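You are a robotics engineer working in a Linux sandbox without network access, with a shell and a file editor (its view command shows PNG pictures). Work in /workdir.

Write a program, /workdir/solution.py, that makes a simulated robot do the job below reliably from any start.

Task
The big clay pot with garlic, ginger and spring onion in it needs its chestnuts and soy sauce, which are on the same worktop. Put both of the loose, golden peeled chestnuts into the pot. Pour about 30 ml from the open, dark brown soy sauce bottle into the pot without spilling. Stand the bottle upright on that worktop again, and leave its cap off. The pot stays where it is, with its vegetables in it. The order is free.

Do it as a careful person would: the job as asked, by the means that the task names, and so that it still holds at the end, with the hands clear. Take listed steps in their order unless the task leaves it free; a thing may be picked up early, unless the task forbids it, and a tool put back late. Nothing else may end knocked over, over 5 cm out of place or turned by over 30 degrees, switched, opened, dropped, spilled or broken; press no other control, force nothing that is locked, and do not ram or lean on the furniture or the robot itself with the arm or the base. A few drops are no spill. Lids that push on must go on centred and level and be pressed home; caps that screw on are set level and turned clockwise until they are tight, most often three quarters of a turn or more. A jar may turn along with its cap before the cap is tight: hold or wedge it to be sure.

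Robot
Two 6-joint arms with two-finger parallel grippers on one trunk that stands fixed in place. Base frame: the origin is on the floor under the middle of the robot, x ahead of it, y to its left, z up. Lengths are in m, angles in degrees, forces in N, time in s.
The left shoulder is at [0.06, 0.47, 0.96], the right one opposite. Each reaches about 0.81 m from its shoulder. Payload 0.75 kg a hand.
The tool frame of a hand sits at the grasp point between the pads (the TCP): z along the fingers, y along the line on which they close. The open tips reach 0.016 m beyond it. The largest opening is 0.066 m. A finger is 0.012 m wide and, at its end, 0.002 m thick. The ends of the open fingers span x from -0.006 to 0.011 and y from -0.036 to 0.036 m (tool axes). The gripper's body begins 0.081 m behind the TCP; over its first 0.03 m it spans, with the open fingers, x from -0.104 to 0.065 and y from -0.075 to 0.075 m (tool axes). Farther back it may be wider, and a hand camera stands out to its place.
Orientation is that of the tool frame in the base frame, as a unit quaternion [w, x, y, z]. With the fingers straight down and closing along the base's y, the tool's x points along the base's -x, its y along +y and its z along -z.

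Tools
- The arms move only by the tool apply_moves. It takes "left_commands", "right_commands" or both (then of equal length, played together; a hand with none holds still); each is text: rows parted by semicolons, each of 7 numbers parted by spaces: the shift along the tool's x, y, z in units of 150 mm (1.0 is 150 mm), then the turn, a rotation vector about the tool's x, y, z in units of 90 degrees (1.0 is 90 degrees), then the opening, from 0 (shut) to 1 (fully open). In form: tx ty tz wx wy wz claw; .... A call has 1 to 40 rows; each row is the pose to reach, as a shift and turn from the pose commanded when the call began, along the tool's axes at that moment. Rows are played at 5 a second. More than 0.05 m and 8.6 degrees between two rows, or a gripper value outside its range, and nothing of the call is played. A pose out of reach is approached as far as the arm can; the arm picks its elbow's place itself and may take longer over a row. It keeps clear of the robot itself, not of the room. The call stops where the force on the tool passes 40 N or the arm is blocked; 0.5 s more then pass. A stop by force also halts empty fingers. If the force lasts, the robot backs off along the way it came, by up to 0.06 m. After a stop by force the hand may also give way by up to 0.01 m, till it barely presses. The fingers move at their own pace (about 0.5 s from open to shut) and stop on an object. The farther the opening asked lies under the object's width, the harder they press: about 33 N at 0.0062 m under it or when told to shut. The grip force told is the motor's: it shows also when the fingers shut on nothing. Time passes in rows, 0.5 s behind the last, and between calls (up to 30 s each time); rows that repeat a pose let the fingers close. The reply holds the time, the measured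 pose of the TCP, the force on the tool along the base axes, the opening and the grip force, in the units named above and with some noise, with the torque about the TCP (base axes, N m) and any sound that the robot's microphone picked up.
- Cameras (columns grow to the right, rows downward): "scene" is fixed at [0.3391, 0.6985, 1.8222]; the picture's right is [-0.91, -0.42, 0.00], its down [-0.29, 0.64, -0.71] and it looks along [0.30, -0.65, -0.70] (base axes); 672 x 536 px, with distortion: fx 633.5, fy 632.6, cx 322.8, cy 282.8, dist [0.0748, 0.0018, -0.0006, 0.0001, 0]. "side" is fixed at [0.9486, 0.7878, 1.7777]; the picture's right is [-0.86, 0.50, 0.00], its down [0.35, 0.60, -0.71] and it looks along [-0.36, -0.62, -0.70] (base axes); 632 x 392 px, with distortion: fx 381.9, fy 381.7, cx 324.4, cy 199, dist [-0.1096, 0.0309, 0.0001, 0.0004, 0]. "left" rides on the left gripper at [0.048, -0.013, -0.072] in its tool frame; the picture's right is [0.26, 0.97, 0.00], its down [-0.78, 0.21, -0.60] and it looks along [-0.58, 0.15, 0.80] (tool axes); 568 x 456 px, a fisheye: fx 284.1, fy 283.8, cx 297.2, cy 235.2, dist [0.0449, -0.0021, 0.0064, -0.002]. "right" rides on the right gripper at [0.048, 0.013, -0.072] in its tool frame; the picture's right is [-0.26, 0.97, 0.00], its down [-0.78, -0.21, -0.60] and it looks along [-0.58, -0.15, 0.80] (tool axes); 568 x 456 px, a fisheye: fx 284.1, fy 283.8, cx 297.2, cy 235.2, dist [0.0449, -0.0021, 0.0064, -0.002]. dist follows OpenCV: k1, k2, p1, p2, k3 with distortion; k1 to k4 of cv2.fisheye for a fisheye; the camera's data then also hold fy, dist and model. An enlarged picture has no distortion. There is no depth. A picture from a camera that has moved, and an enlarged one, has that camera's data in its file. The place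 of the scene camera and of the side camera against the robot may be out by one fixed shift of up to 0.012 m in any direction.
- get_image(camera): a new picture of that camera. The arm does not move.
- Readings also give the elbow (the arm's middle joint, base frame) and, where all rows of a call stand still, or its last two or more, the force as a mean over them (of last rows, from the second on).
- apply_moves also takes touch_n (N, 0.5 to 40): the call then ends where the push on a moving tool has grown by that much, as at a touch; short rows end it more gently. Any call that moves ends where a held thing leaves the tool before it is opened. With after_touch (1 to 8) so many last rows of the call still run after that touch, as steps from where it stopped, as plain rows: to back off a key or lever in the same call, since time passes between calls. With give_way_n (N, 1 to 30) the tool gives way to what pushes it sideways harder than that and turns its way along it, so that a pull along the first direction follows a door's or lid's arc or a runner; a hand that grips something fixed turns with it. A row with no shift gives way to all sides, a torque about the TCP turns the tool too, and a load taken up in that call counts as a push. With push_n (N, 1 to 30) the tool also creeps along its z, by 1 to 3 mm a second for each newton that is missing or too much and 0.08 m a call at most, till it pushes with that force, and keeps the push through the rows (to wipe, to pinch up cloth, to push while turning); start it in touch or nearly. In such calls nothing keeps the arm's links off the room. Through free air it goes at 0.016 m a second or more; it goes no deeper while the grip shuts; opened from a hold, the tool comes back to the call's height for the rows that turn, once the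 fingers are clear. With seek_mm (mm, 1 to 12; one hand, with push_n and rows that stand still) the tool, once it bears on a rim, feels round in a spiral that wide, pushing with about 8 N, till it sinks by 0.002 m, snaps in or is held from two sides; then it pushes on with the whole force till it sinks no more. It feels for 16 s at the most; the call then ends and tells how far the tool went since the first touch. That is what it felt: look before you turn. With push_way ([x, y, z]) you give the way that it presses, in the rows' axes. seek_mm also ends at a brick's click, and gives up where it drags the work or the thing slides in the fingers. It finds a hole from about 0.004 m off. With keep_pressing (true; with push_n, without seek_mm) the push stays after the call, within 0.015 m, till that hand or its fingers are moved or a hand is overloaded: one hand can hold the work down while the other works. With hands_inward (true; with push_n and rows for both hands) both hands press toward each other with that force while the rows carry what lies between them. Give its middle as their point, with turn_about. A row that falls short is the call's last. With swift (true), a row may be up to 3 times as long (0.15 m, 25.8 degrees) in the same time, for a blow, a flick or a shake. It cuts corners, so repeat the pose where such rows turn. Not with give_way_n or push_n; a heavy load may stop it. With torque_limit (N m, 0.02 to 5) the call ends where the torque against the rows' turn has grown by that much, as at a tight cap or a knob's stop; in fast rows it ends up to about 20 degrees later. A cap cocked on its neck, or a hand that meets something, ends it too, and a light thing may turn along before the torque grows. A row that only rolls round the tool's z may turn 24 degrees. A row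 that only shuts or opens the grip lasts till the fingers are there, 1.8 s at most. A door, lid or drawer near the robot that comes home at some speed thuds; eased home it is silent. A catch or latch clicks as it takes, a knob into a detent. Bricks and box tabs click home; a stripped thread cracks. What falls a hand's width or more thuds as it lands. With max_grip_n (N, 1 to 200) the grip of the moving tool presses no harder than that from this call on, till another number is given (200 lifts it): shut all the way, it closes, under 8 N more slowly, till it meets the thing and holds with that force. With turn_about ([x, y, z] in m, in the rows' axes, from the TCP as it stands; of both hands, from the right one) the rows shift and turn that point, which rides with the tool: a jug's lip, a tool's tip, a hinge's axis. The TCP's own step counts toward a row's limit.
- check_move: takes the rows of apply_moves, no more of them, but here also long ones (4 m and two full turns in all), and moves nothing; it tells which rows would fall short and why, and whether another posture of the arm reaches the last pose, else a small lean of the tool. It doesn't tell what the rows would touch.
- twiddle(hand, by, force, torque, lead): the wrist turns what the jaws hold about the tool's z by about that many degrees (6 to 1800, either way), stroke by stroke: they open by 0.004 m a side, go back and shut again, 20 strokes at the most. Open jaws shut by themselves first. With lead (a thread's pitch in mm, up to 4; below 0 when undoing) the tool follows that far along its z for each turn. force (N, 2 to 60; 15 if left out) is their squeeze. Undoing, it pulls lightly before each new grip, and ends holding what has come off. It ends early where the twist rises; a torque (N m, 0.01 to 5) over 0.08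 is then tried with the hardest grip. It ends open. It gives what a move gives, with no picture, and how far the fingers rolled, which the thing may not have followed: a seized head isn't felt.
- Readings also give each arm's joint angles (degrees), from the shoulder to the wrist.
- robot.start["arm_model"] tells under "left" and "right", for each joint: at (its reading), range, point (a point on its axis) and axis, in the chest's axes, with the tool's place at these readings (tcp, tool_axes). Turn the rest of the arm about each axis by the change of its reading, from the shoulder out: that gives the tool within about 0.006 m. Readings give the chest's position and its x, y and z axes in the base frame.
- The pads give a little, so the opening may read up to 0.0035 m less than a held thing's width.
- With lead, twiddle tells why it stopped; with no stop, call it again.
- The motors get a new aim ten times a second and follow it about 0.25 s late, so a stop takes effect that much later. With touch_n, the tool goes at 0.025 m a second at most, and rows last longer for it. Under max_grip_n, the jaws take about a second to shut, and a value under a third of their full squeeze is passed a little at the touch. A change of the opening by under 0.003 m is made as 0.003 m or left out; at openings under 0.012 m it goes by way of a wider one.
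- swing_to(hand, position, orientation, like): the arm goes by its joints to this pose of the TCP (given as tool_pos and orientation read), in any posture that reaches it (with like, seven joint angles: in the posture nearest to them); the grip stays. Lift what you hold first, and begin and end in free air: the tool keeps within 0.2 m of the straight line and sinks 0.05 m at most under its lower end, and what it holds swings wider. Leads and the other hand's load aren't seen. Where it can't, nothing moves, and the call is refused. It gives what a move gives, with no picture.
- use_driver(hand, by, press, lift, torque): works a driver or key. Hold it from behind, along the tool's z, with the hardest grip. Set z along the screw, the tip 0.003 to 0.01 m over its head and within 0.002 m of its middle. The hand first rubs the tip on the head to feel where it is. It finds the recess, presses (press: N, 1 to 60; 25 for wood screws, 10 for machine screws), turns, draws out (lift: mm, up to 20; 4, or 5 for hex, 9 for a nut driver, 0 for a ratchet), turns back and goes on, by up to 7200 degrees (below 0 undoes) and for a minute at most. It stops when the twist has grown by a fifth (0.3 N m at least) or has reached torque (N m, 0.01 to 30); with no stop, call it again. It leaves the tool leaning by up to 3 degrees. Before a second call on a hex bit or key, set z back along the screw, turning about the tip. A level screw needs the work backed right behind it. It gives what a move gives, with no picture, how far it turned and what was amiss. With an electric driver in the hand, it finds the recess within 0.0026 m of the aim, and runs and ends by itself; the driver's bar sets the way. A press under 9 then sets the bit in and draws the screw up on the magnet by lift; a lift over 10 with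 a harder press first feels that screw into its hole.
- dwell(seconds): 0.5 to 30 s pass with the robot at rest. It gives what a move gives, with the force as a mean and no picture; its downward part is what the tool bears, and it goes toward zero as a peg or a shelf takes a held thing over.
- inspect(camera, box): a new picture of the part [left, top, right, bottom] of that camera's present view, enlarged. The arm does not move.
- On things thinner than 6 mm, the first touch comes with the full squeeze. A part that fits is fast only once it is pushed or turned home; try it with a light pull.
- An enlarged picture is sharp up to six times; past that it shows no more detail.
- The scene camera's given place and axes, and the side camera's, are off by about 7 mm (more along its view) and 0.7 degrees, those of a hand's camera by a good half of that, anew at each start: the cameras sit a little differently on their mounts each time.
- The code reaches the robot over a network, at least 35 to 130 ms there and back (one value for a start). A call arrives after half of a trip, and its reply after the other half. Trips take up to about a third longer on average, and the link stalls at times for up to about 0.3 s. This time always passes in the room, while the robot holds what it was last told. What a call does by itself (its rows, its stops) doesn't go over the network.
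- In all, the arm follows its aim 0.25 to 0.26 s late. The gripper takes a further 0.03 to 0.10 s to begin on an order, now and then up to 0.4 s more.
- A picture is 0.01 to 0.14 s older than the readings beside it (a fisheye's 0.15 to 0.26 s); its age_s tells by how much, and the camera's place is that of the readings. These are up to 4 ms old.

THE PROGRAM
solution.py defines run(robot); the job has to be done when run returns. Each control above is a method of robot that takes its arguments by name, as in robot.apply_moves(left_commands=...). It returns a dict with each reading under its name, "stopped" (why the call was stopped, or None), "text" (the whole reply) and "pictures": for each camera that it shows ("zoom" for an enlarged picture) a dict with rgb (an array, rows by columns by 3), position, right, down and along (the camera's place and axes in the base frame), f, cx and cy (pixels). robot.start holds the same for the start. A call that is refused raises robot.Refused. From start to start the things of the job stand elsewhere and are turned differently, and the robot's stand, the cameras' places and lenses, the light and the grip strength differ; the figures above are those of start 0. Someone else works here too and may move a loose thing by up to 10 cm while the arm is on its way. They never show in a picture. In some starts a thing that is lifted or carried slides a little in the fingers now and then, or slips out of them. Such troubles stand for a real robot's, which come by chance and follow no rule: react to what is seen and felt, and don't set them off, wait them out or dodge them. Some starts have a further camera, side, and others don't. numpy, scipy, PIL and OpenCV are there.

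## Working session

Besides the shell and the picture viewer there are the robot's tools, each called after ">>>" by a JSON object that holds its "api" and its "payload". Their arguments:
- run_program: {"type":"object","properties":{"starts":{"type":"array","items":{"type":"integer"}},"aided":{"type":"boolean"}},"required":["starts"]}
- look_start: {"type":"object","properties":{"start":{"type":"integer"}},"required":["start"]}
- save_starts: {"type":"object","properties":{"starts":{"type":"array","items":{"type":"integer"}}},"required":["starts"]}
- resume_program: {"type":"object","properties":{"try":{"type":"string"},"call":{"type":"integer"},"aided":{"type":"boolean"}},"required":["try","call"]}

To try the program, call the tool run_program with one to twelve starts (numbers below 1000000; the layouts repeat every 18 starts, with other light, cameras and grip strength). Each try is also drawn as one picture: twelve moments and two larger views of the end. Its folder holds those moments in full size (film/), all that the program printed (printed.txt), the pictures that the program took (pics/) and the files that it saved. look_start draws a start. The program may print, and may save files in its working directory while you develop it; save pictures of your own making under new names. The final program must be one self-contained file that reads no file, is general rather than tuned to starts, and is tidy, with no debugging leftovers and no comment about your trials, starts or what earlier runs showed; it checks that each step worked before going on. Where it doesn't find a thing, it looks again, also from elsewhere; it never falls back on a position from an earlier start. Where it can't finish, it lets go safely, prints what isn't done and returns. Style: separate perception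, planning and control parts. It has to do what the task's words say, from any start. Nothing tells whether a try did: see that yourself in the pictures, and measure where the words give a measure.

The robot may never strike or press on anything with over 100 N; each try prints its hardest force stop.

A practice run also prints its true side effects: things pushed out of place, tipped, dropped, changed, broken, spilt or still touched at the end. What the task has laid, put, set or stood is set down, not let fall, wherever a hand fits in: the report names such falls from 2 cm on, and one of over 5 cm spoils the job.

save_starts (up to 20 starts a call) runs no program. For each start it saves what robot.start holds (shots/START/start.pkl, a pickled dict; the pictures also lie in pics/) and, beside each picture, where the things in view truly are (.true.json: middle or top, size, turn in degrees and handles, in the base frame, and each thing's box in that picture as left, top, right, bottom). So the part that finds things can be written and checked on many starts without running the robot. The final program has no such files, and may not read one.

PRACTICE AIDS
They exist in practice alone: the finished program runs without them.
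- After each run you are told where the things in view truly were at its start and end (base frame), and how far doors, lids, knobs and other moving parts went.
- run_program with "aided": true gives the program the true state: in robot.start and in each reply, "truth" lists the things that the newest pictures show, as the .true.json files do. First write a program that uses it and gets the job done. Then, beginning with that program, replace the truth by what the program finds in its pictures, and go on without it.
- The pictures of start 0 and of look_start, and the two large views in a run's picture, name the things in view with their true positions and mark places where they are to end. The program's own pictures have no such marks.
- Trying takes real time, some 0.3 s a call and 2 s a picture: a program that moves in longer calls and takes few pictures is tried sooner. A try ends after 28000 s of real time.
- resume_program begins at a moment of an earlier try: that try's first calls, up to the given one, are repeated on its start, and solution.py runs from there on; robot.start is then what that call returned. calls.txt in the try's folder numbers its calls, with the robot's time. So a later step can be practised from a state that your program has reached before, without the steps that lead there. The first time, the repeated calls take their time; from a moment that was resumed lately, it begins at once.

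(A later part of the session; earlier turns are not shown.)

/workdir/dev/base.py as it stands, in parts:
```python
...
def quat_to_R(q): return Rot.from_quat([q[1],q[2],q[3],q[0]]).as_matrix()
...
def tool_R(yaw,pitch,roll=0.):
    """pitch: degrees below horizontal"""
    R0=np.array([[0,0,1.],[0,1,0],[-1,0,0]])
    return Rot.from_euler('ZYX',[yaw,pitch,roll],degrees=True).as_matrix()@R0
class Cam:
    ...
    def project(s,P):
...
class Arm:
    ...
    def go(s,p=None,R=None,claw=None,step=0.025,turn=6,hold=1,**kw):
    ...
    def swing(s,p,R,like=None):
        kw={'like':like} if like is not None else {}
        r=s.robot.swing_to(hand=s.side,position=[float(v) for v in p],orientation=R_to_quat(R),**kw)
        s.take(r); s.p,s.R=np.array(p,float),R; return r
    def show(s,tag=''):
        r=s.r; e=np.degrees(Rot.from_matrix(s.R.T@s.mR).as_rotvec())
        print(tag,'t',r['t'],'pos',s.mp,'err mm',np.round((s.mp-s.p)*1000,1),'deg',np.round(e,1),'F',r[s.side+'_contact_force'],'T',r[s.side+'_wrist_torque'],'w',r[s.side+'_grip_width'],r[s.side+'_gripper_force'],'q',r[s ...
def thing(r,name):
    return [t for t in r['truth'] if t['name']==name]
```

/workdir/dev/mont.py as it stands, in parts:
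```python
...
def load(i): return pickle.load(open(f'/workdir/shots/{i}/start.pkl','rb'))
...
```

```bash
cd /workdir; ls -R runs/002_start0; head -c 2500 runs/002_start0/printed.txt; cat runs/002_start0/calls.txt | cut -c1-200; cat > dev/cat.py <<'E'
import sys,cv2,numpy as np
# cat.py out height cols files...
out,h,cols=sys.argv[1],int(sys.argv[2]),int(sys.argv[3])
g=1.0
fs=sys.argv[4:]
if fs[0].startswith('g='): g=float(fs[0][2:]); fs=fs[1:]
ims=[]
for f in fs:
    im=cv2.imread(f); im=cv2.resize(im,(round(im.shape[1]*h/im.shape[0]),h),interpolation=cv2.INTER_AREA if im.shape[0]>h else cv2.INTER_CUBIC)
    im=(255*(im/255.)**g).astype(np.uint8)
    p=f.split('/'); cv2.putText(im,(p[-3][:12]+' ' if len(p)>2 else '')+p[-1][:-4],(4,14),0,0.45,(0,255,255),1); ims.append(im)
rows=[np.hstack(ims[i:i+cols]) for i in range(0,len(ims),cols)]
W=max(r.shape[1] for r in rows)
cv2.imwrite(out,np.vstack([np.pad(r,((0,0),(0,W-r.shape[1]),(0,0))) for r in rows]))
E
python3 dev/cat.py dev/v.png 600 3 g=0.7 $(ls runs/002_start0/pics/*.png | grep -v 000_)
```

```text
runs/002_start0:
calls.txt
film
film.png
pics
printed.txt
solution.py

runs/002_start0/film:
00_0s.png
01_0s.png
02_0s.png
03_5s.png
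04_5s.png
05_5s.png
06_5s.png
07_5s.png
08_5s.png
09_6s.png
10_6s.png
11_6s.png

runs/002_start0/pics:
000_left.json
000_left.png
000_right.json
000_right.png
000_scene.json
000_scene.png
000_side.json
000_side.png
001_zoom.json
001_zoom.png
002_zoom.json
002_zoom.png
006_right.json
006_right.png
<class 'list'> [{'name': 'peeled chestnut', 'centre': [0.569, 0.232, 0.921], 'size': [0.035, 0.038, 0.024], 'yaw': 56.0, 'tilt': 10, 'foot_top_z': [0.906, 0.937]}, {'name': 'clay pot', 'centre': [0.62, -0.08, 0.965], 'size': [0.31, 0.35, 0.109], 'yaw': 180.0, 'tilt': 0, 'foot_top_z': [0.91, 1.019], 'handles': [[0.623, -0.243, 1.006], [0.635, 0.082, 1.006]]}, {'name': 'peeled chestnut', 'centre': [0.637, 0.15, 0.921], 'size': [0.03, 0.031, 0.024], 'yaw': 43.0, 'tilt': 11, 'foot_top_z': [0.905, 0.936]}, {'name': 'soy sauce bottle', 'centre': [0.661, -0.32, 1.004], 'size': [0.054, 0.054, 0.188], 'yaw': -67.0, '
5.99 times; it has an f, cx and cy of its own
{'position': array([0.3391, 0.6985, 1.8222]), 'right': array([-0.9082, -0.4185,  0.    ]), 'down': array([-0.2929,  0.6356, -0.7143]), 'along': array([ 0.2989, -0.6487, -0.6998]), 'f': 3792.5, 'cx': -41.7, 'cy': 721.7, 'age_s': 0.048, 'rgb': (538, 672, 3)}
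4.21 times; it has an f, cx and cy of its own
{'position': array([0.9486, 0.7878, 1.7777]), 'right': array([-0.8641,  0.5033,  0.    ]), 'down': array([ 0.3523,  0.6049, -0.7142]), 'along': array([-0.3594, -0.6171, -0.7   ]), 'f': 1608.0, 'cx': 694.7, 'cy': 465.1, 'age_s': 0.017, 'rgb': (389, 632, 3)}
swing t 3.6 pos [ 0.5175 -0.3567  1.1279] err mm [-0.2 -0.9 -2.1] deg [0.2 0.6 0.1] F [1.2, 0.5, 7.6] T [-0.04, 0.47, -0.02] w 0.0659 0.2 q [14.0, -12.6, 0.0, 122.3, 1.0, -9.1, -1.0]
t: 3.6
left_tool_pos: [0.3002, 0.4699, 1.1579]
left_orientation: [-0.003, 0.001, 1.0, -0.001]
left_contact_force: [1.5, -0.3, 0.7]
left_wrist_torque: [0.06, -0.05, 0.03]
left_grip_width: 0.0659
left_gripper_force: 0.0
left_joint angles: [-0.1, -19.3, 0.0, 90.8, 0.1, 108.9, -0.2]
left_elbow: [0.017, 0.4698, 1.2632]
right_tool_pos: [0.5175, -0.3567, 1.1279]
right_orientation: [0.634, -0.092, 0.764, 0.077]
right_contact_force: [1.2, 0.5, 7.6]
right_wrist_torque: [-0.04, 0.47, -0.02]
right_grip_width: 0.0659
right_gripper_force: 0.2
right_joint angles: [14.0, -12.6, 0.0, 122.3, 1.0, -9.1, -1.0]
right_elbow: [0.053, -0.4721, 1.266]
chest position: [-0.0, -0.0001, 0.9601]
chest axes: [[1.0, 0.0, 0.0], [0.0, 1.0, 0.0], [0.0, 0.0, 1.0]]
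pre t 5.3 pos [ 0.5166 -0.3561  1.0509] err mm [-1.1 -0.3  0.9] deg [0.1 0.5 0.1] F [1.4, 0.4, 8.7] T [-0.14, 0.46, 0.01] w 0.0659 0.1 q [14.0, -5.2, 0.0, 131.4, 0.2, -25.8, -0.2]
t: 5.3
left_tool_pos: [0.3002, 0.4699, 1.1579]
left_orientation: [-0.003, 0.001, 1.0, -0.001]
left_contact_force: [0.0, -0.8, 0.3]
left_wrist_torque: [0.06, -0.01, -0.01]
left_1 0.3 s inspect
2 0.5 s inspect
3 3.6 s swing_to
4 5.3 s apply_moves
5 5.5 s get_image
```

View /workdir/dev/v.png

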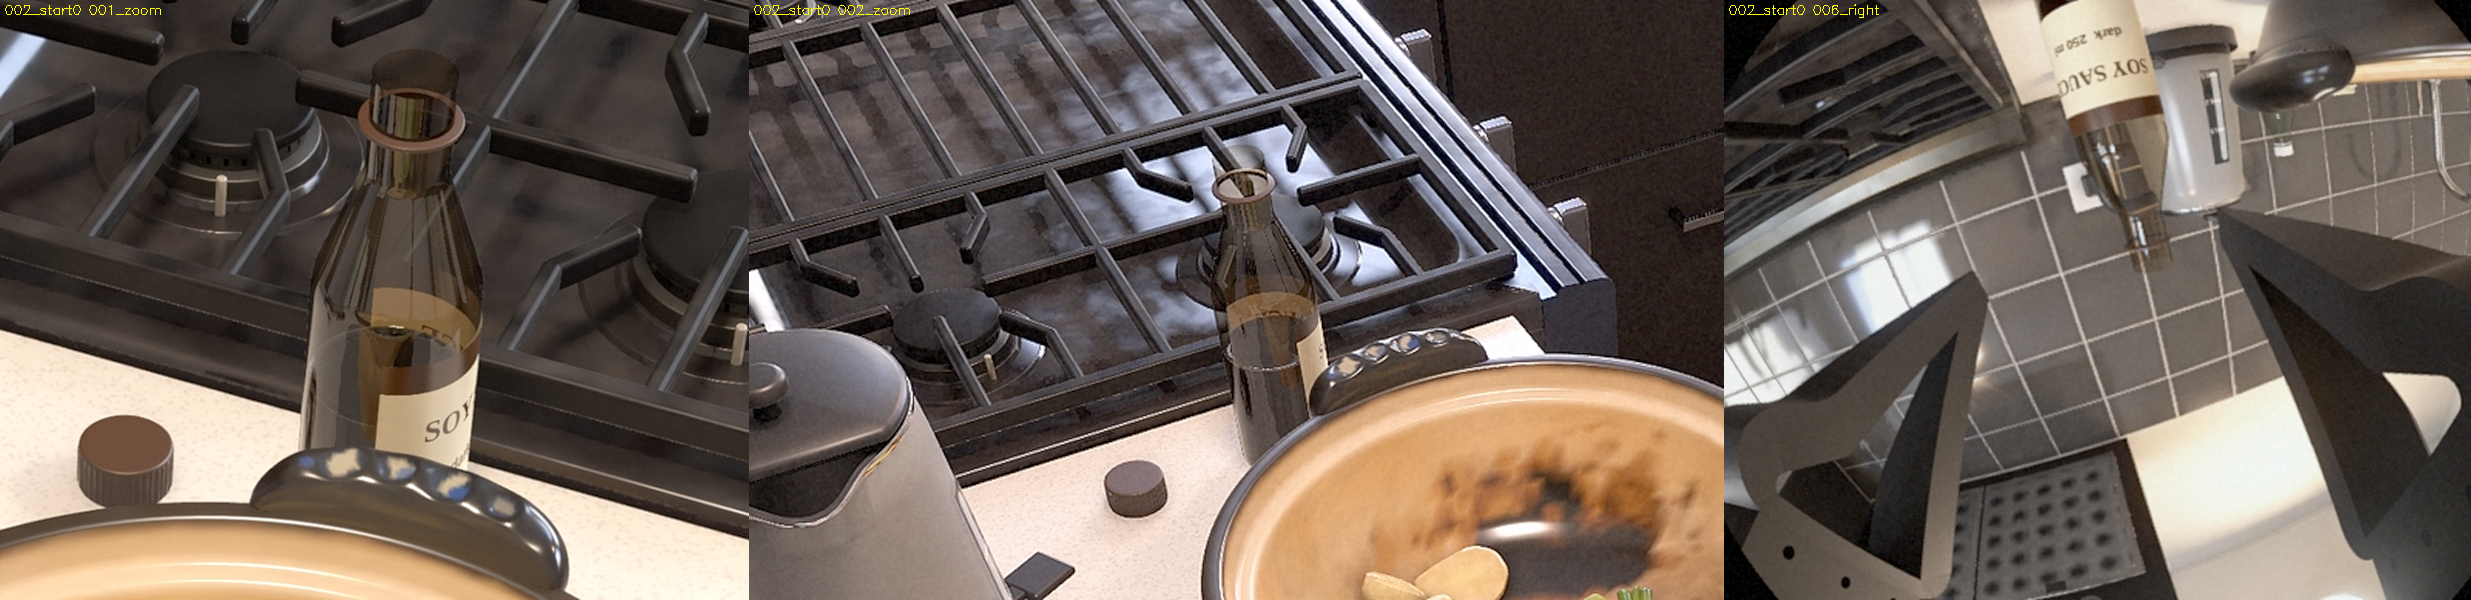

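```bash
cd /workdir; cat >> dev/base.py <<'E'
def loadpic(f):
    p=json.load(open(f[:-4]+'.json')); p['rgb']=cv2.imread(f)[...,::-1].copy(); return Cam(p)
def zoom(robot,camera,cam,pts,pad=4):
    uv=cam.project(np.array(pts)); h,w=cam.rgb.shape[:2]
    lo=np.clip(uv.min(0)-pad,0,[w-8,h-8]); hi=np.clip(uv.max(0)+pad,lo+8,[w,h])
    return robot.inspect(camera=camera,box=[int(lo[0]),int(lo[1]),int(hi[0]),int(hi[1])])
E
cat > dev/ov.py <<'E'
import sys; sys.path.insert(0,'/workdir/dev')
from base import *
c=loadpic('runs/002_start0/pics/006_right.png')
im=c.rgb[...,::-1].copy()
a=np.linspace(0,2*np.pi,40)
for z,r in((0.91,.027),(1.0,.027),(1.098,.012)):
    uv=c.project(np.c_[0.661+r*np.cos(a),-0.32+r*np.sin(a),z+0*a]); cv2.polylines(im,[uv.astype(np.int32)],False,(0,255,0),1)
uv=c.project(np.c_[0.62+.155*np.cos(a),-0.08+.155*np.sin(a),1.019+0*a]); cv2.polylines(im,[uv.astype(np.int32)],False,(0,255,0),1)
cv2.imwrite('dev/v.png',cv2.resize(im,None,fx=1.5,fy=1.5))
E
python3 dev/ov.py; cat runs/002_start0/pics/001_zoom.json
```

```text
{"position": [0.3391, 0.6985, 1.8222], "right": [-0.9082, -0.4185, 0.0], "down": [-0.2929, 0.6356, -0.7143], "along": [0.2989, -0.6487, -0.6998], "f": 3792.5, "cx": -41.7, "cy": 721.7, "age_s": 0.048}
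```

View /workdir/dev/v.png

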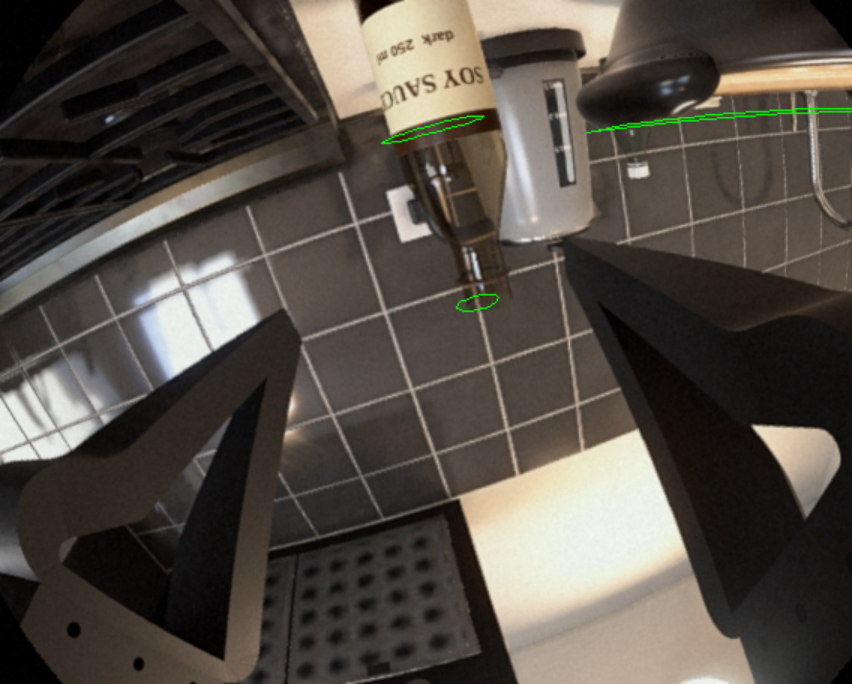

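```bash
cd /workdir; cat > dev/x1.py <<'E'
def run(robot):
    s=robot.start
    b=np.array(thing(s,'soy sauce bottle')[0]['centre'])
    A=Arm(robot,'right')
    yaw=np.degrees(np.arctan2(b[1]+0.47,b[0]-0.06))
    f=tool_R(yaw,0)[:,2]; up=np.array([0,0,1.])
    first=True
    for pitch,back,h in ((60,0.13,0.13),(45,0.13,0.07),(35,0.12,0.02),(25,0.10,0.0),(15,0.07,0.0)):
        R=tool_R(yaw,pitch); p=b-f*back+up*h
        if first: r=A.swing(p,R,like=[yaw,0,0,120,0,30,0]); first=False
        else: r=A.go(p,R)
        A.show('view')
        r=robot.get_image(camera='right'); cam=Cam(r['pictures']['right'])
        print([t for t in r['truth'] if 'bottle' in t['name']])
        side=R[:,1]
        zoom(robot,'right',cam,[b+up*0.11+side*.03,b+up*0.11-side*.03,b+side*.04,b-side*.04])
        zoom(robot,'right',cam,[b-up*0.11+side*.04,b-up*0.11-side*.04,b+side*.04+up*.03,b-side*.04+up*.03])
E
cat dev/base.py dev/x1.py > solution.py
```

```text
(no output)
```

>>> {"api": "run_program", "payload": {"starts": [0,4], "aided": true}}

```text
start 0: the program ran to its end; ended at 10 s after 20 calls; force stops 0; side effects: none; picture: runs/003_start0/film.png
truly, at the start (base frame, m): peeled chestnut middle [0.569, 0.232, 0.921], turned 56.0 degrees; clay pot middle [0.62, -0.08, 0.965], turned 180.0 degrees; peeled chestnut middle [0.637, 0.15, 0.921], turned 43.0 degrees; soy sauce bottle middle [0.661, -0.32, 1.004], turned -67.0 degrees; sink unit worktop top [0.808, -0.067, 0.91], turned -90.0 degrees; front left burner knob middle [0.413, -0.504, 0.866], turned to 0.0 degrees (shut 0.0, open 270.0); rear left burner knob middle [0.413, -0.621, 0.866], turned to 0.0 degrees (shut 0.0, open 270.0); medium burner cap middle [0.598, -0.528, 0.918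], turned -180.0 degrees; oven dial middle [0.413, -0.758, 0.866], turned to 0.0 degrees (shut 0.0, open 270.0)
truly, at the end (base frame, m): peeled chestnut middle [0.569, 0.232, 0.921], turned 56.0 degrees; clay pot middle [0.62, -0.08, 0.965], turned 180.0 degrees; peeled chestnut middle [0.637, 0.15, 0.921], turned 43.0 degrees; soy sauce bottle middle [0.661, -0.32, 1.004], turned -67.0 degrees; sink unit worktop top [0.808, -0.067, 0.91], turned -90.0 degrees; lid middle [0.75, -0.32, 0.918], turned -180.0 degrees; medium burner cap middle [0.598, -0.528, 0.918], turned -180.0 degrees; ginger slice middle [0.629, -0.151, 0.925], turned 178.0 degrees; left burner grate middle [0.703, -0.516, 0.926], turned 180.0 degrees; garlic clove middle [0.666, -0.154, 0.932], turned 146.0 degrees; garlic clove middle [0.66, -0.129, 0.93], turned 26.0 degrees; ginger slice middle [0.691, -0.134, 0.933], turned 164.0 degrees; spring onion piece middle [0.651, -0.102, 0.925], turned 59.0 degrees; spring onion piece middle [0.608, -0.099, 0.925], turned 13.0 degrees; kettle switch middle [0.823, -0.237, 0.948], turned to 0.0 degrees (shut 0.0, open 14.0); garlic clove middle [0.671, -0.102, 0.93], turned 109.0 degrees
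truly, parts that move: front left burner knob turns from 0 (shut) to 270 (open) degrees: 0 at the start, 0 to 0 on the way, 0 at the end; rear left burner knob turns from 0 (shut) to 270 (open) degrees: 0 at the start, 0 to 0 on the way, 0 at the end; oven dial turns from 0 (shut) to 270 (open) degrees: 0 at the start, 0 to 0 on the way, 0 at the end; kettle switch turns from 0 (shut) to 14 (open) degrees: 0 at the start, 0 to 0 on the way, 0 at the end
view t 1.7 pos [ 0.5319 -0.3544  1.1264] err mm [-3.  -2.9 -7.6] deg [0.2 1.5 0.2] F [-15.5, -4.3, -8.0] T [-0.19, 0.38, -0.02] w 0.0659 0.2 q [13.7, 6.9, 0.0, 73.3, 0.0, 71.4, 0.0]
[{'name': 'soy sauce bottle', 'centre': [0.661, -0.32, 1.004], 'size': [0.054, 0.054, 0.188], 'yaw': -67.0, 'tilt': 0, 'foot_top_z': [0.91, 1.098]}]
view t 3.6 pos [ 0.5359 -0.3524  1.0564] err mm [  1.   -0.9 -17.6] deg [0.  2.6 0.1] F [17.7, 2.2, 4.1] T [-0.01, 0.49, 0.01] w 0.0659 0.1 q [13.9, 0.2, 0.0, 100.5, 0.0, 37.0, -0.1]
[{'name': 'soy sauce bottle', 'centre': [0.661, -0.32, 1.004], 'size': [0.054, 0.054, 0.188], 'yaw': -67.0, 'tilt': 0, 'foot_top_z': [0.91, 1.098]}]
view t 5.6 pos [ 0.5442 -0.3491  1.0227] err mm [-0.4 -0.  -1.3] deg [-0.1  0.6 -0.1] F [1.4, 0.1, 6.7] T [-0.19, 0.44, 0.05] w 0.0659 0.0 q [14.0, 0.4, 0.0, 113.3, 0.4, 11.9, -0.6]
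[{'name': 'soy sauce bottle', 'centre': [0.661, -0.32, 1.004], 'size': [0.054, 0.054, 0.188], 'yaw': -67.0, 'tilt': 0, 'foot_top_z': [0.91, 1.098]}]
view t 7.4 pos [ 0.5629 -0.3451  1.0023] err mm [-1.1 -0.9 -1.7] deg [0.1 0.8 0.1] F [0.2, -0.1, 5.9] T [-0.2, 0.44, 0.05] w 0.0659 0.1 q [14.0, 5.3, 0.0, 117.8, 1.2, -7.2, -1.2]
[{'name': 'soy sauce bottle', 'centre': [0.661, -0.32, 1.004], 'size': [0.054, 0.054, 0.188], 'yaw': -67.0, 'tilt': 0, 'foot_top_z': [0.91, 1.098]}]
view t 9.2 pos [ 0.5883 -0.3368  0.996 ] err mm [-4.8  0.2 -8. ] deg [-0.3  1.3  0. ] F [-12.8, -2.7, 4.1] T [-0.05, 0.48, -0.05] w 0.0659 0.1 q [14.1, 11.9, 0.0, 117.1, -0.3, -22.6, 0.3]
[{'name': 'soy sauce bottle', 'centre': [0.661, -0.32, 1.004], 'size': [0.054, 0.054, 0.188], 'yaw': -67.0, 'tilt': 0, 'foot_top_z': [0.91, 1.098]}]

start 4: the program ran to its end; ended at 8 s after 20 calls; force stops 0; side effects: none; picture: runs/003_start4/film.png
truly, at the start (base frame, m): peeled chestnut middle [0.575, 0.329, 0.921], turned 51.0 degrees; clay pot middle [0.62, 0.02, 0.965], turned 180.0 degrees; peeled chestnut middle [0.658, 0.301, 0.921], turned -107.0 degrees; soy sauce bottle middle [0.559, -0.244, 1.004], turned -115.0 degrees; sink unit worktop top [0.808, 0.033, 0.91], turned -90.0 degrees; rear left burner knob middle [0.413, -0.521, 0.866], turned to 0.0 degrees (shut 0.0, open 270.0); front left burner knob middle [0.413, -0.404, 0.866], turned to 0.0 degrees (shut 0.0, open 270.0); oven dial middle [0.413, -0.658, 0.866], turned to 0.0 degrees (shut 0.0, open 270.0); medium burner cap middle [0.598, -0.428, 0.918], turned -180.0 degrees
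truly, at the end (base frame, m): peeled chestnut middle [0.575, 0.329, 0.921], turned 51.0 degrees; clay pot middle [0.62, 0.02, 0.965], turned 180.0 degrees; peeled chestnut middle [0.658, 0.301, 0.921], turned -107.0 degrees; soy sauce bottle middle [0.559, -0.244, 1.004], turned -115.0 degrees; sink unit worktop top [0.808, 0.033, 0.91], turned -90.0 degrees; medium burner cap middle [0.598, -0.428, 0.918], turned -180.0 degrees; front left burner knob middle [0.413, -0.404, 0.866], turned to 0.0 degrees (shut 0.0, open 270.0); left burner grate middle [0.703, -0.416, 0.926], turned 180.0 degrees; lid middle [0.75, -0.22, 0.918], turned -180.0 degrees; rear left burner knob middle [0.413, -0.521, 0.866], turned to 0.0 degrees (shut 0.0, open 270.0); ginger slice middle [0.629, -0.051, 0.925], turned 178.0 degrees; garlic clove middle [0.666, -0.054, 0.932], turned 146.0 degrees; garlic clove middle [0.66, -0.029, 0.93], turned 26.0 degrees; spring onion piece middle [0.557, 0.017, 0.926], turned -113.0 degrees; spring onion piece middle [0.608, 0.001, 0.925], turned 13.0 degrees; small burner cap middle [0.796, -0.428, 0.918], turned -180.0 degrees
truly, parts that move: rear left burner knob turns from 0 (shut) to 270 (open) degrees: 0 at the start, 0 to 0 on the way, 0 at the end; front left burner knob turns from 0 (shut) to 270 (open) degrees: 0 at the start, 0 to 0 on the way, 0 at the end; oven dial turns from 0 (shut) to 270 (open) degrees: 0 at the start, 0 to 0 on the way, 0 at the end
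view t 1.7 pos [ 0.4381 -0.3     1.1275] err mm [-2.5 -2.4 -6.5] deg [0.3 1.4 0.1] F [-10.3, -5.6, -7.5] T [-0.1, 0.34, 0.0] w 0.0659 0.0 q [24.3, -7.2, 0.0, 90.0, -0.2, 68.7, 0.1]
[{'name': 'soy sauce bottle', 'centre': [0.559, -0.244, 1.004], 'size': [0.054, 0.054, 0.188], 'yaw': -115.0, 'tilt': 0, 'foot_top_z': [0.91, 1.098]}]
view t 3.3 pos [ 0.4424 -0.2958  1.0615] err mm [  1.8   1.8 -12.5] deg [-0.   2.   0.2] F [12.1, 4.1, 4.1] T [-0.09, 0.34, 0.02] w 0.0659 0.1 q [24.7, -13.2, 0.0, 114.3, -0.5, 35.8, 0.7]
[{'name': 'soy sauce bottle', 'centre': [0.559, -0.244, 1.004], 'size': [0.054, 0.054, 0.188], 'yaw': -115.0, 'tilt': 0, 'foot_top_z': [0.91, 1.098]}]
view t 5.0 pos [ 0.4484 -0.2938  1.0222] err mm [-1.3 -0.3 -1.8] deg [-0.1  0.3 -0.3] F [1.1, 1.9, 6.7] T [-0.24, 0.35, 0.07] w 0.0659 0.1 q [24.3, -12.7, 0.0, 128.0, 1.4, 10.1, -1.7]
[{'name': 'soy sauce bottle', 'centre': [0.559, -0.244, 1.004], 'size': [0.054, 0.054, 0.188], 'yaw': -115.0, 'tilt': 0, 'foot_top_z': [0.91, 1.098]}]
view t 6.4 pos [ 0.4666 -0.2853  1.0023] err mm [-1.3 -0.  -1.7] deg [ 0.   0.3 -0.1] F [1.7, 1.6, 6.1] T [-0.1, 0.36, -0.08] w 0.0659 0.1 q [24.4, -6.8, 0.0, 132.9, -0.1, -10.7, 0.0]
[{'name': 'soy sauce bottle', 'centre': [0.559, -0.244, 1.004], 'size': [0.054, 0.054, 0.188], 'yaw': -115.0, 'tilt': 0, 'foot_top_z': [0.91, 1.098]}]
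view t 7.8 pos [ 0.4923 -0.2752  0.9963] err mm [-2.9 -2.3 -7.7] deg [0.1 1.5 0.1] F [-11.0, -3.3, 2.5] T [-0.11, 0.4, -0.03] w 0.0659 0.0 q [24.2, 0.9, 0.0, 132.4, -0.4, -26.9, 0.3]
[{'name': 'soy sauce bottle', 'centre': [0.559, -0.244, 1.004], 'size': [0.054, 0.054, 0.188], 'yaw': -115.0, 'tilt': 0, 'foot_top_z': [0.91, 1.098]}]
```

```bash
cd /workdir; ls runs/003_start0/pics/ | grep png | tr '\n' ' '; sed -i 's/    im=(255\*(im\/255.)\*\*g).astype(np.uint8)/    im=(255*(im\/255.)**g).astype(np.uint8)\n    import os\n    if os.environ.get("FLIP"): im=im[::-1,::-1].copy()/' dev/cat.py; FLIP=1 python3 dev/cat.py dev/v.png 320 5 g=0.8 $(ls runs/003_start0/pics/*.png | grep -v 000_ | grep right) $(ls runs/003_start4/pics/*.png | grep -v 000_ | grep right);  FLIP=1 python3 dev/cat.py dev/v2.png 456 4 g=0.7 $(ls runs/003_start0/pics/*zoom.png | sed -n '3,6p')  $(ls runs/003_start4/pics/*zoom.png | sed -n '3,6p')
```

```text
000_left.png 000_right.png 000_scene.png 000_side.png 002_right.png 003_zoom.png 004_zoom.png 006_right.png 007_zoom.png 008_zoom.png 011_right.png 012_zoom.png 013_zoom.png 015_right.png 016_zoom.png 017_zoom.png 019_right.png 020_zoom.png 021_zoom.png 
```

View /workdir/dev/v.png

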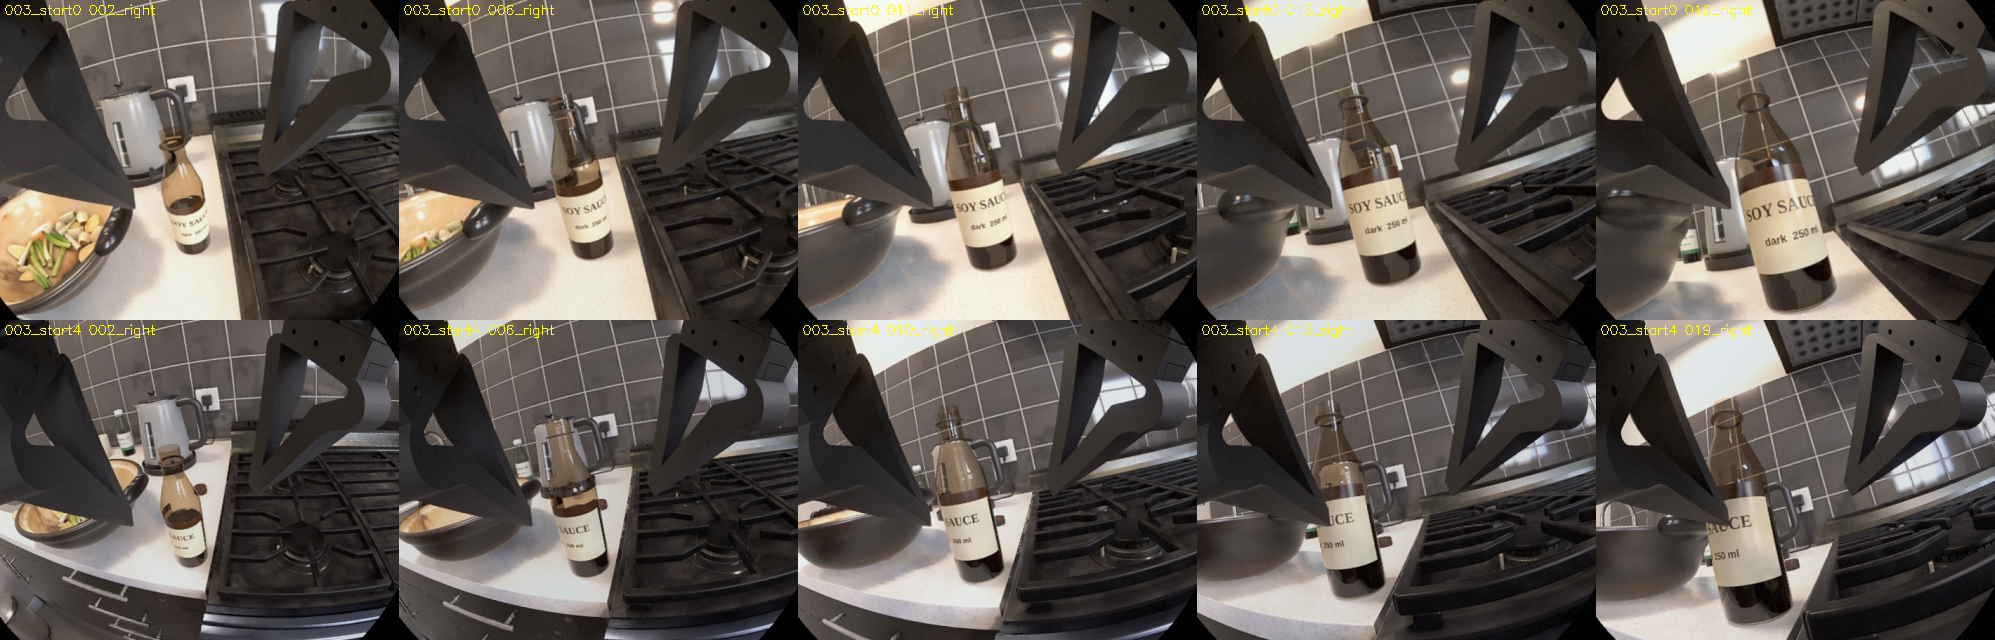

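View /workdir/dev/v2.png

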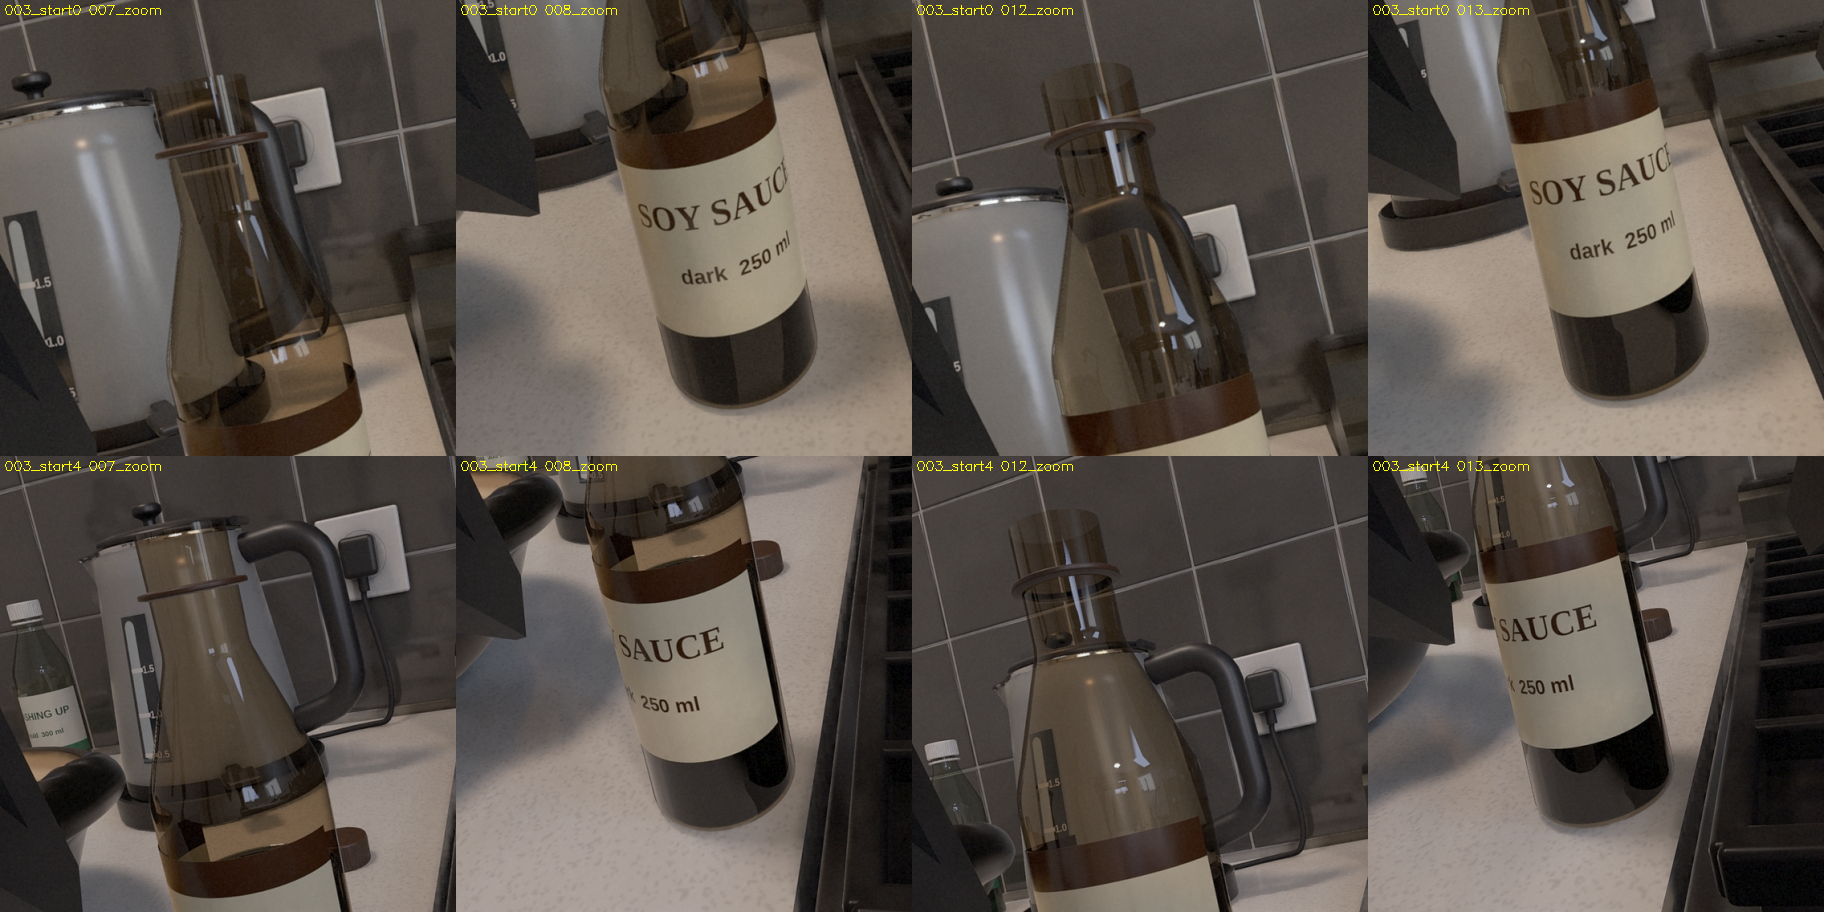

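```bash
cd /workdir; FLIP=1 python3 dev/cat.py dev/v2.png 570 3 g=0.65 $(ls runs/003_start0/pics/*zoom.png | sed -n '1,2p;9p')  $(ls runs/003_start4/pics/*zoom.png | sed -n '1,2p;9p'); cat runs/003_start0/pics/003_zoom.json runs/003_start0/pics/002_right.json
```

```text
{"position": [0.4542, -0.3592, 1.1671], "right": [-0.01, 0.9922, 0.1241], "down": [0.4327, -0.1076, 0.8951], "along": [0.9015, 0.0627, -0.4282], "f": 1101.7, "cx": 171.3, "cy": 322.7, "age_s": 0.184}{"position": [0.4542, -0.3592, 1.1671], "right": [-0.01, 0.9922, 0.124], "down": [0.433, -0.1075, 0.895], "along": [0.9013, 0.0626, -0.4286], "f": 284.1, "cx": 297.2, "cy": 235.2, "fy": 283.8, "dist": [0.0449, -0.0021, 0.0064, -0.002], "model": "fisheye", "age_s": 0.19}
```

View /workdir/dev/v2.png

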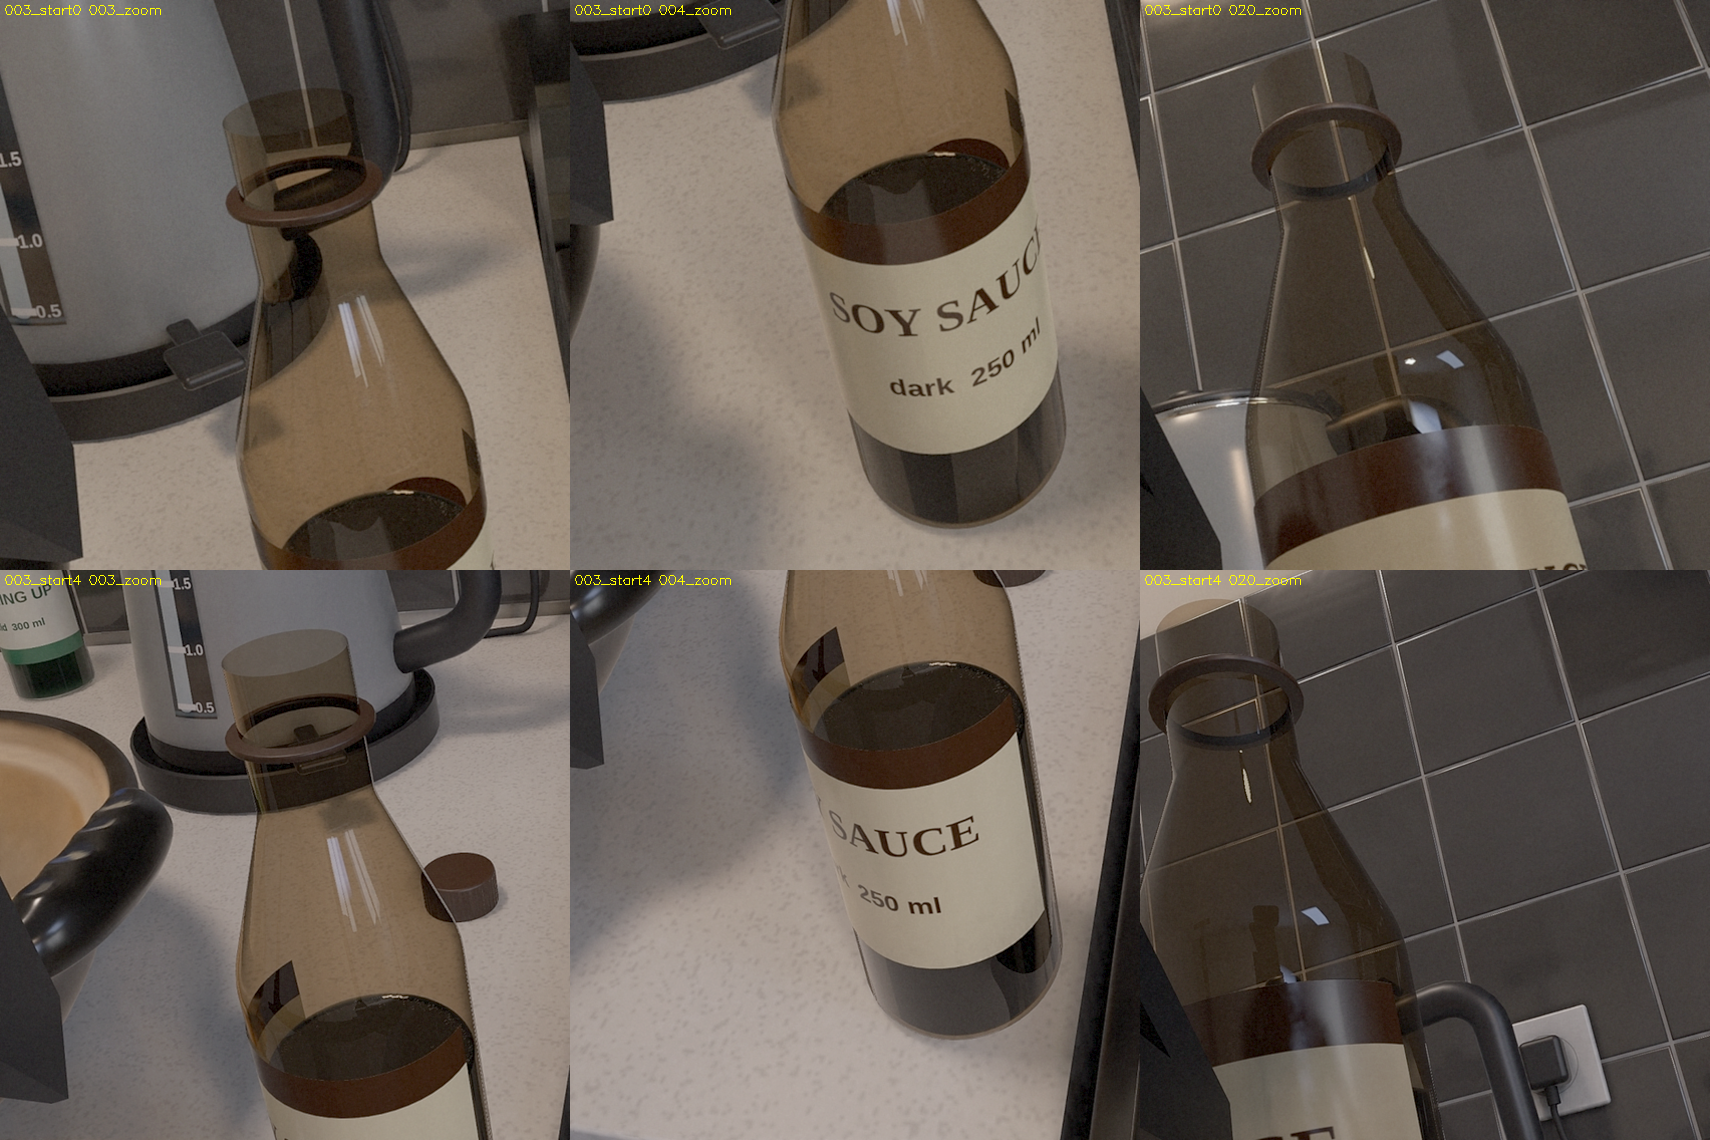

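```bash
cd /workdir; cat > dev/x1.py <<'E'
def run(robot):
    s=robot.start
    sc=Cam(s['pictures']['scene'])
    A=Arm(robot,'left')
    p=np.array([0.62,0.2,1.2])
    v=p-np.array([0.1,0,0])-sc.pos; v/=np.linalg.norm(v)
    z=np.array([1,-0.1,0.]); z-=v*(z@v); z/=np.linalg.norm(z)
    for k,(y,claw) in enumerate(((-v,0.5),(np.cross(z,-v),0.5),(np.cross(z,-v),1))):
        R=np.stack([np.cross(y,z),y,z],1)
        if k<2: A.swing(p,R)
        A.go(claw=claw,hold=3); A.show()
        r=zoom(robot,'scene',sc,[p+R@[x,yy,zz] for x in(-.12,.09) for yy in(-.09,.09) for zz in(.03,-.27)])
    A.swing([0.35,0.45,1.2],tool_R(0,80))
    pot=np.array(thing(s,'clay pot')[0]['centre'])
    for c in ('scene','side'):
        zoom(robot,c,Cam(s['pictures'][c]),[pot+[x,y,zz] for x in(-.14,.14) for y in (-.14,.14) for zz in(-.05,.05)])
    for pitch,p in ((30,[0.45,0.12,1.05]),(70,[0.5,0.1,1.2])):
        A.swing(p,tool_R(-45,pitch)); A.show()
        r=robot.get_image(camera='left')
E
cat dev/base.py dev/x1.py > solution.py
```

```text
(no output)
```

>>> {"api": "run_program", "payload": {"starts": [0], "aided": true}}

```text
start 0: the program crashed; ended at 0 s after 1 calls; force stops 0; side effects: none; picture: runs/004_start0/film.png
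truly, at the start (base frame, m): peeled chestnut middle [0.569, 0.232, 0.921], turned 56.0 degrees; clay pot middle [0.62, -0.08, 0.965], turned 180.0 degrees; peeled chestnut middle [0.637, 0.15, 0.921], turned 43.0 degrees; soy sauce bottle middle [0.661, -0.32, 1.004], turned -67.0 degrees; sink unit worktop top [0.808, -0.067, 0.91], turned -90.0 degrees; front left burner knob middle [0.413, -0.504, 0.866], turned to 0.0 degrees (shut 0.0, open 270.0); rear left burner knob middle [0.413, -0.621, 0.866], turned to 0.0 degrees (shut 0.0, open 270.0); medium burner cap middle [0.598, -0.528, 0.918], turned -180.0 degrees; oven dial middle [0.413, -0.758, 0.866], turned to 0.0 degrees (shut 0.0, open 270.0)
truly, at the end (base frame, m): peeled chestnut middle [0.569, 0.232, 0.921], turned 56.0 degrees; clay pot middle [0.62, -0.08, 0.965], turned 180.0 degrees; peeled chestnut middle [0.637, 0.15, 0.921], turned 43.0 degrees; soy sauce bottle middle [0.661, -0.32, 1.004], turned -67.0 degrees; sink unit worktop top [0.808, -0.067, 0.91], turned -90.0 degrees; front left burner knob middle [0.413, -0.504, 0.866], turned to 0.0 degrees (shut 0.0, open 270.0); rear left burner knob middle [0.413, -0.621, 0.866], turned to 0.0 degrees (shut 0.0, open 270.0); medium burner cap middle [0.598, -0.528, 0.918], turned -180.0 degrees; oven dial middle [0.413, -0.758, 0.866], turned to 0.0 degrees (shut 0.0, open 270.0)
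truly, parts that move: front left burner knob turns from 0 (shut) to 270 (open) degrees: 0 at the start, 0 to 0 on the way, 0 at the end; rear left burner knob turns from 0 (shut) to 270 (open) degrees: 0 at the start, 0 to 0 on the way, 0 at the end; oven dial turns from 0 (shut) to 270 (open) degrees: 0 at the start, 0 to 0 on the way, 0 at the end
Traceback (most recent call last):
  File "solution.py", line 81, in run
    if k<2: A.swing(p,R)
            ~~~~~~~^^^^^
  File "solution.py", line 59, in swing
    r=s.robot.swing_to(hand=s.side,position=[float(v) for v in p],orientation=R_to_quat(R),**kw)
Refused: it found no way there; nothing moved
```

```bash
cd /workdir; cat >> dev/base.py <<'E'
def ik(side,p,R,flip=None):
    sg=1 if side=='right' else -1
    w=np.array(p)-R[:,2]*0.2-[0.06,-0.47*sg,0.96]
    psi=np.arctan2(w[1],w[0]); r=np.hypot(w[0],w[1]); d=np.hypot(r,w[2]); a=np.hypot(.06,.3); b=.3; off=np.arctan2(.06,.3)
    if d>a+b: return None
    bend=np.arccos((d*d-a*a-b*b)/(2*a*b)); up=np.arctan2(r,w[2])-np.arctan2(b*np.sin(bend),a+b*np.cos(bend))
    q2=up-off; q4=bend+off
    F=Rot.from_euler('ZY',[psi,q2+q4]).as_matrix()
    import warnings
    with warnings.catch_warnings():
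        warnings.simplefilter('ignore'); e=Rot.from_matrix(F.T@R).as_euler('ZYZ',degrees=True)
    sols=[e,np.array([(e[0]+360)%360-180,-e[1],(e[2]+360)%360-180])]
    e=min(sols,key=lambda e:abs(e[0])) if flip is None else sols[flip]
    return np.round([sg*np.degrees(psi),np.degrees(q2),0,np.degrees(q4),sg*e[0],e[1],sg*e[2]],1).tolist()
E
cat > dev/t.py <<'E'
import sys; sys.path.insert(0,'/workdir/dev')
from base import *
print(ik('right',[0.5175,-0.3567,1.1279],quat_to_R([0.634,-0.092,0.764,0.077])))
s=pickle.load(open('shots/0/start.pkl','rb')); sc=Cam(s['pictures']['scene'])
for p in ([0.62,0.2,1.2],[0.6,0.3,1.25],[0.6,0.35,1.2]):
    p=np.array(p)
    v=p-np.array([0.1,0,0])-sc.pos; v/=np.linalg.norm(v)
    z=np.array([1,0.1,0.]); z-=v*(z@v); z/=np.linalg.norm(z)
    for y in (-v,v,np.cross(z,-v),np.cross(z,v)):
        R=np.stack([np.cross(y,z),y,z],1); print(p,z.round(2),ik('left',p,R),sc.project(p))
E
python3 dev/t.py
```

```text
[14.0, -12.8, 0.0, 122.4, 1.3, -9.1, -1.2]
[0.62 0.2  1.2 ] [0.97 0.2  0.12] [40.3, 24.9, 0.0, 71.1, 76.6, -53.4, -127.2] [287.83999838 316.82547614]
[0.62 0.2  1.2 ] [0.97 0.2  0.12] [40.3, 24.9, 0.0, 71.1, 76.6, -53.4, 52.8] [287.83999838 316.82547614]
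[0.62 0.2  1.2 ] [0.97 0.2  0.12] [40.3, 24.9, 0.0, 71.1, 76.6, -53.4, 142.8] [287.83999838 316.82547614]
[0.62 0.2  1.2 ] [0.97 0.2  0.12] [40.3, 24.9, 0.0, 71.1, 76.6, -53.4, -37.2] [287.83999838 316.82547614]
[0.6  0.3  1.25] [0.97 0.2  0.14] [31.2, 8.8, 0.0, 85.9, 73.7, -44.3, -128.8] [262.38858225 350.71924566]
[0.6  0.3  1.25] [0.97 0.2  0.14] [31.2, 8.8, 0.0, 85.9, 73.7, -44.3, 51.2] [262.38858225 350.71924566]
[0.6  0.3  1.25] [0.97 0.2  0.14] [31.2, 8.8, 0.0, 85.9, 73.7, -44.3, 141.2] [262.38858225 350.71924566]
[0.6  0.3  1.25] [0.97 0.2  0.14] [31.2, 8.8, 0.0, 85.9, 73.7, -44.3, -38.8] [262.38858225 350.71924566]
[0.6  0.35 1.2 ] [0.97 0.18 0.15] [24.4, 6.0, 0.0, 99.8, 57.5, -42.5, -114.5] [244.45907512 408.59617216]
[0.6  0.35 1.2 ] [0.97 0.18 0.15] [24.4, 6.0, 0.0, 99.8, 57.5, -42.5, 65.5] [244.45907512 408.59617216]
[0.6  0.35 1.2 ] [0.97 0.18 0.15] [24.4, 6.0, 0.0, 99.8, 57.5, -42.5, 155.5] [244.45907512 408.59617216]
[0.6  0.35 1.2 ] [0.97 0.18 0.15] [24.4, 6.0, 0.0, 99.8, 57.5, -42.5, -24.5] [244.45907512 408.59617216]
```

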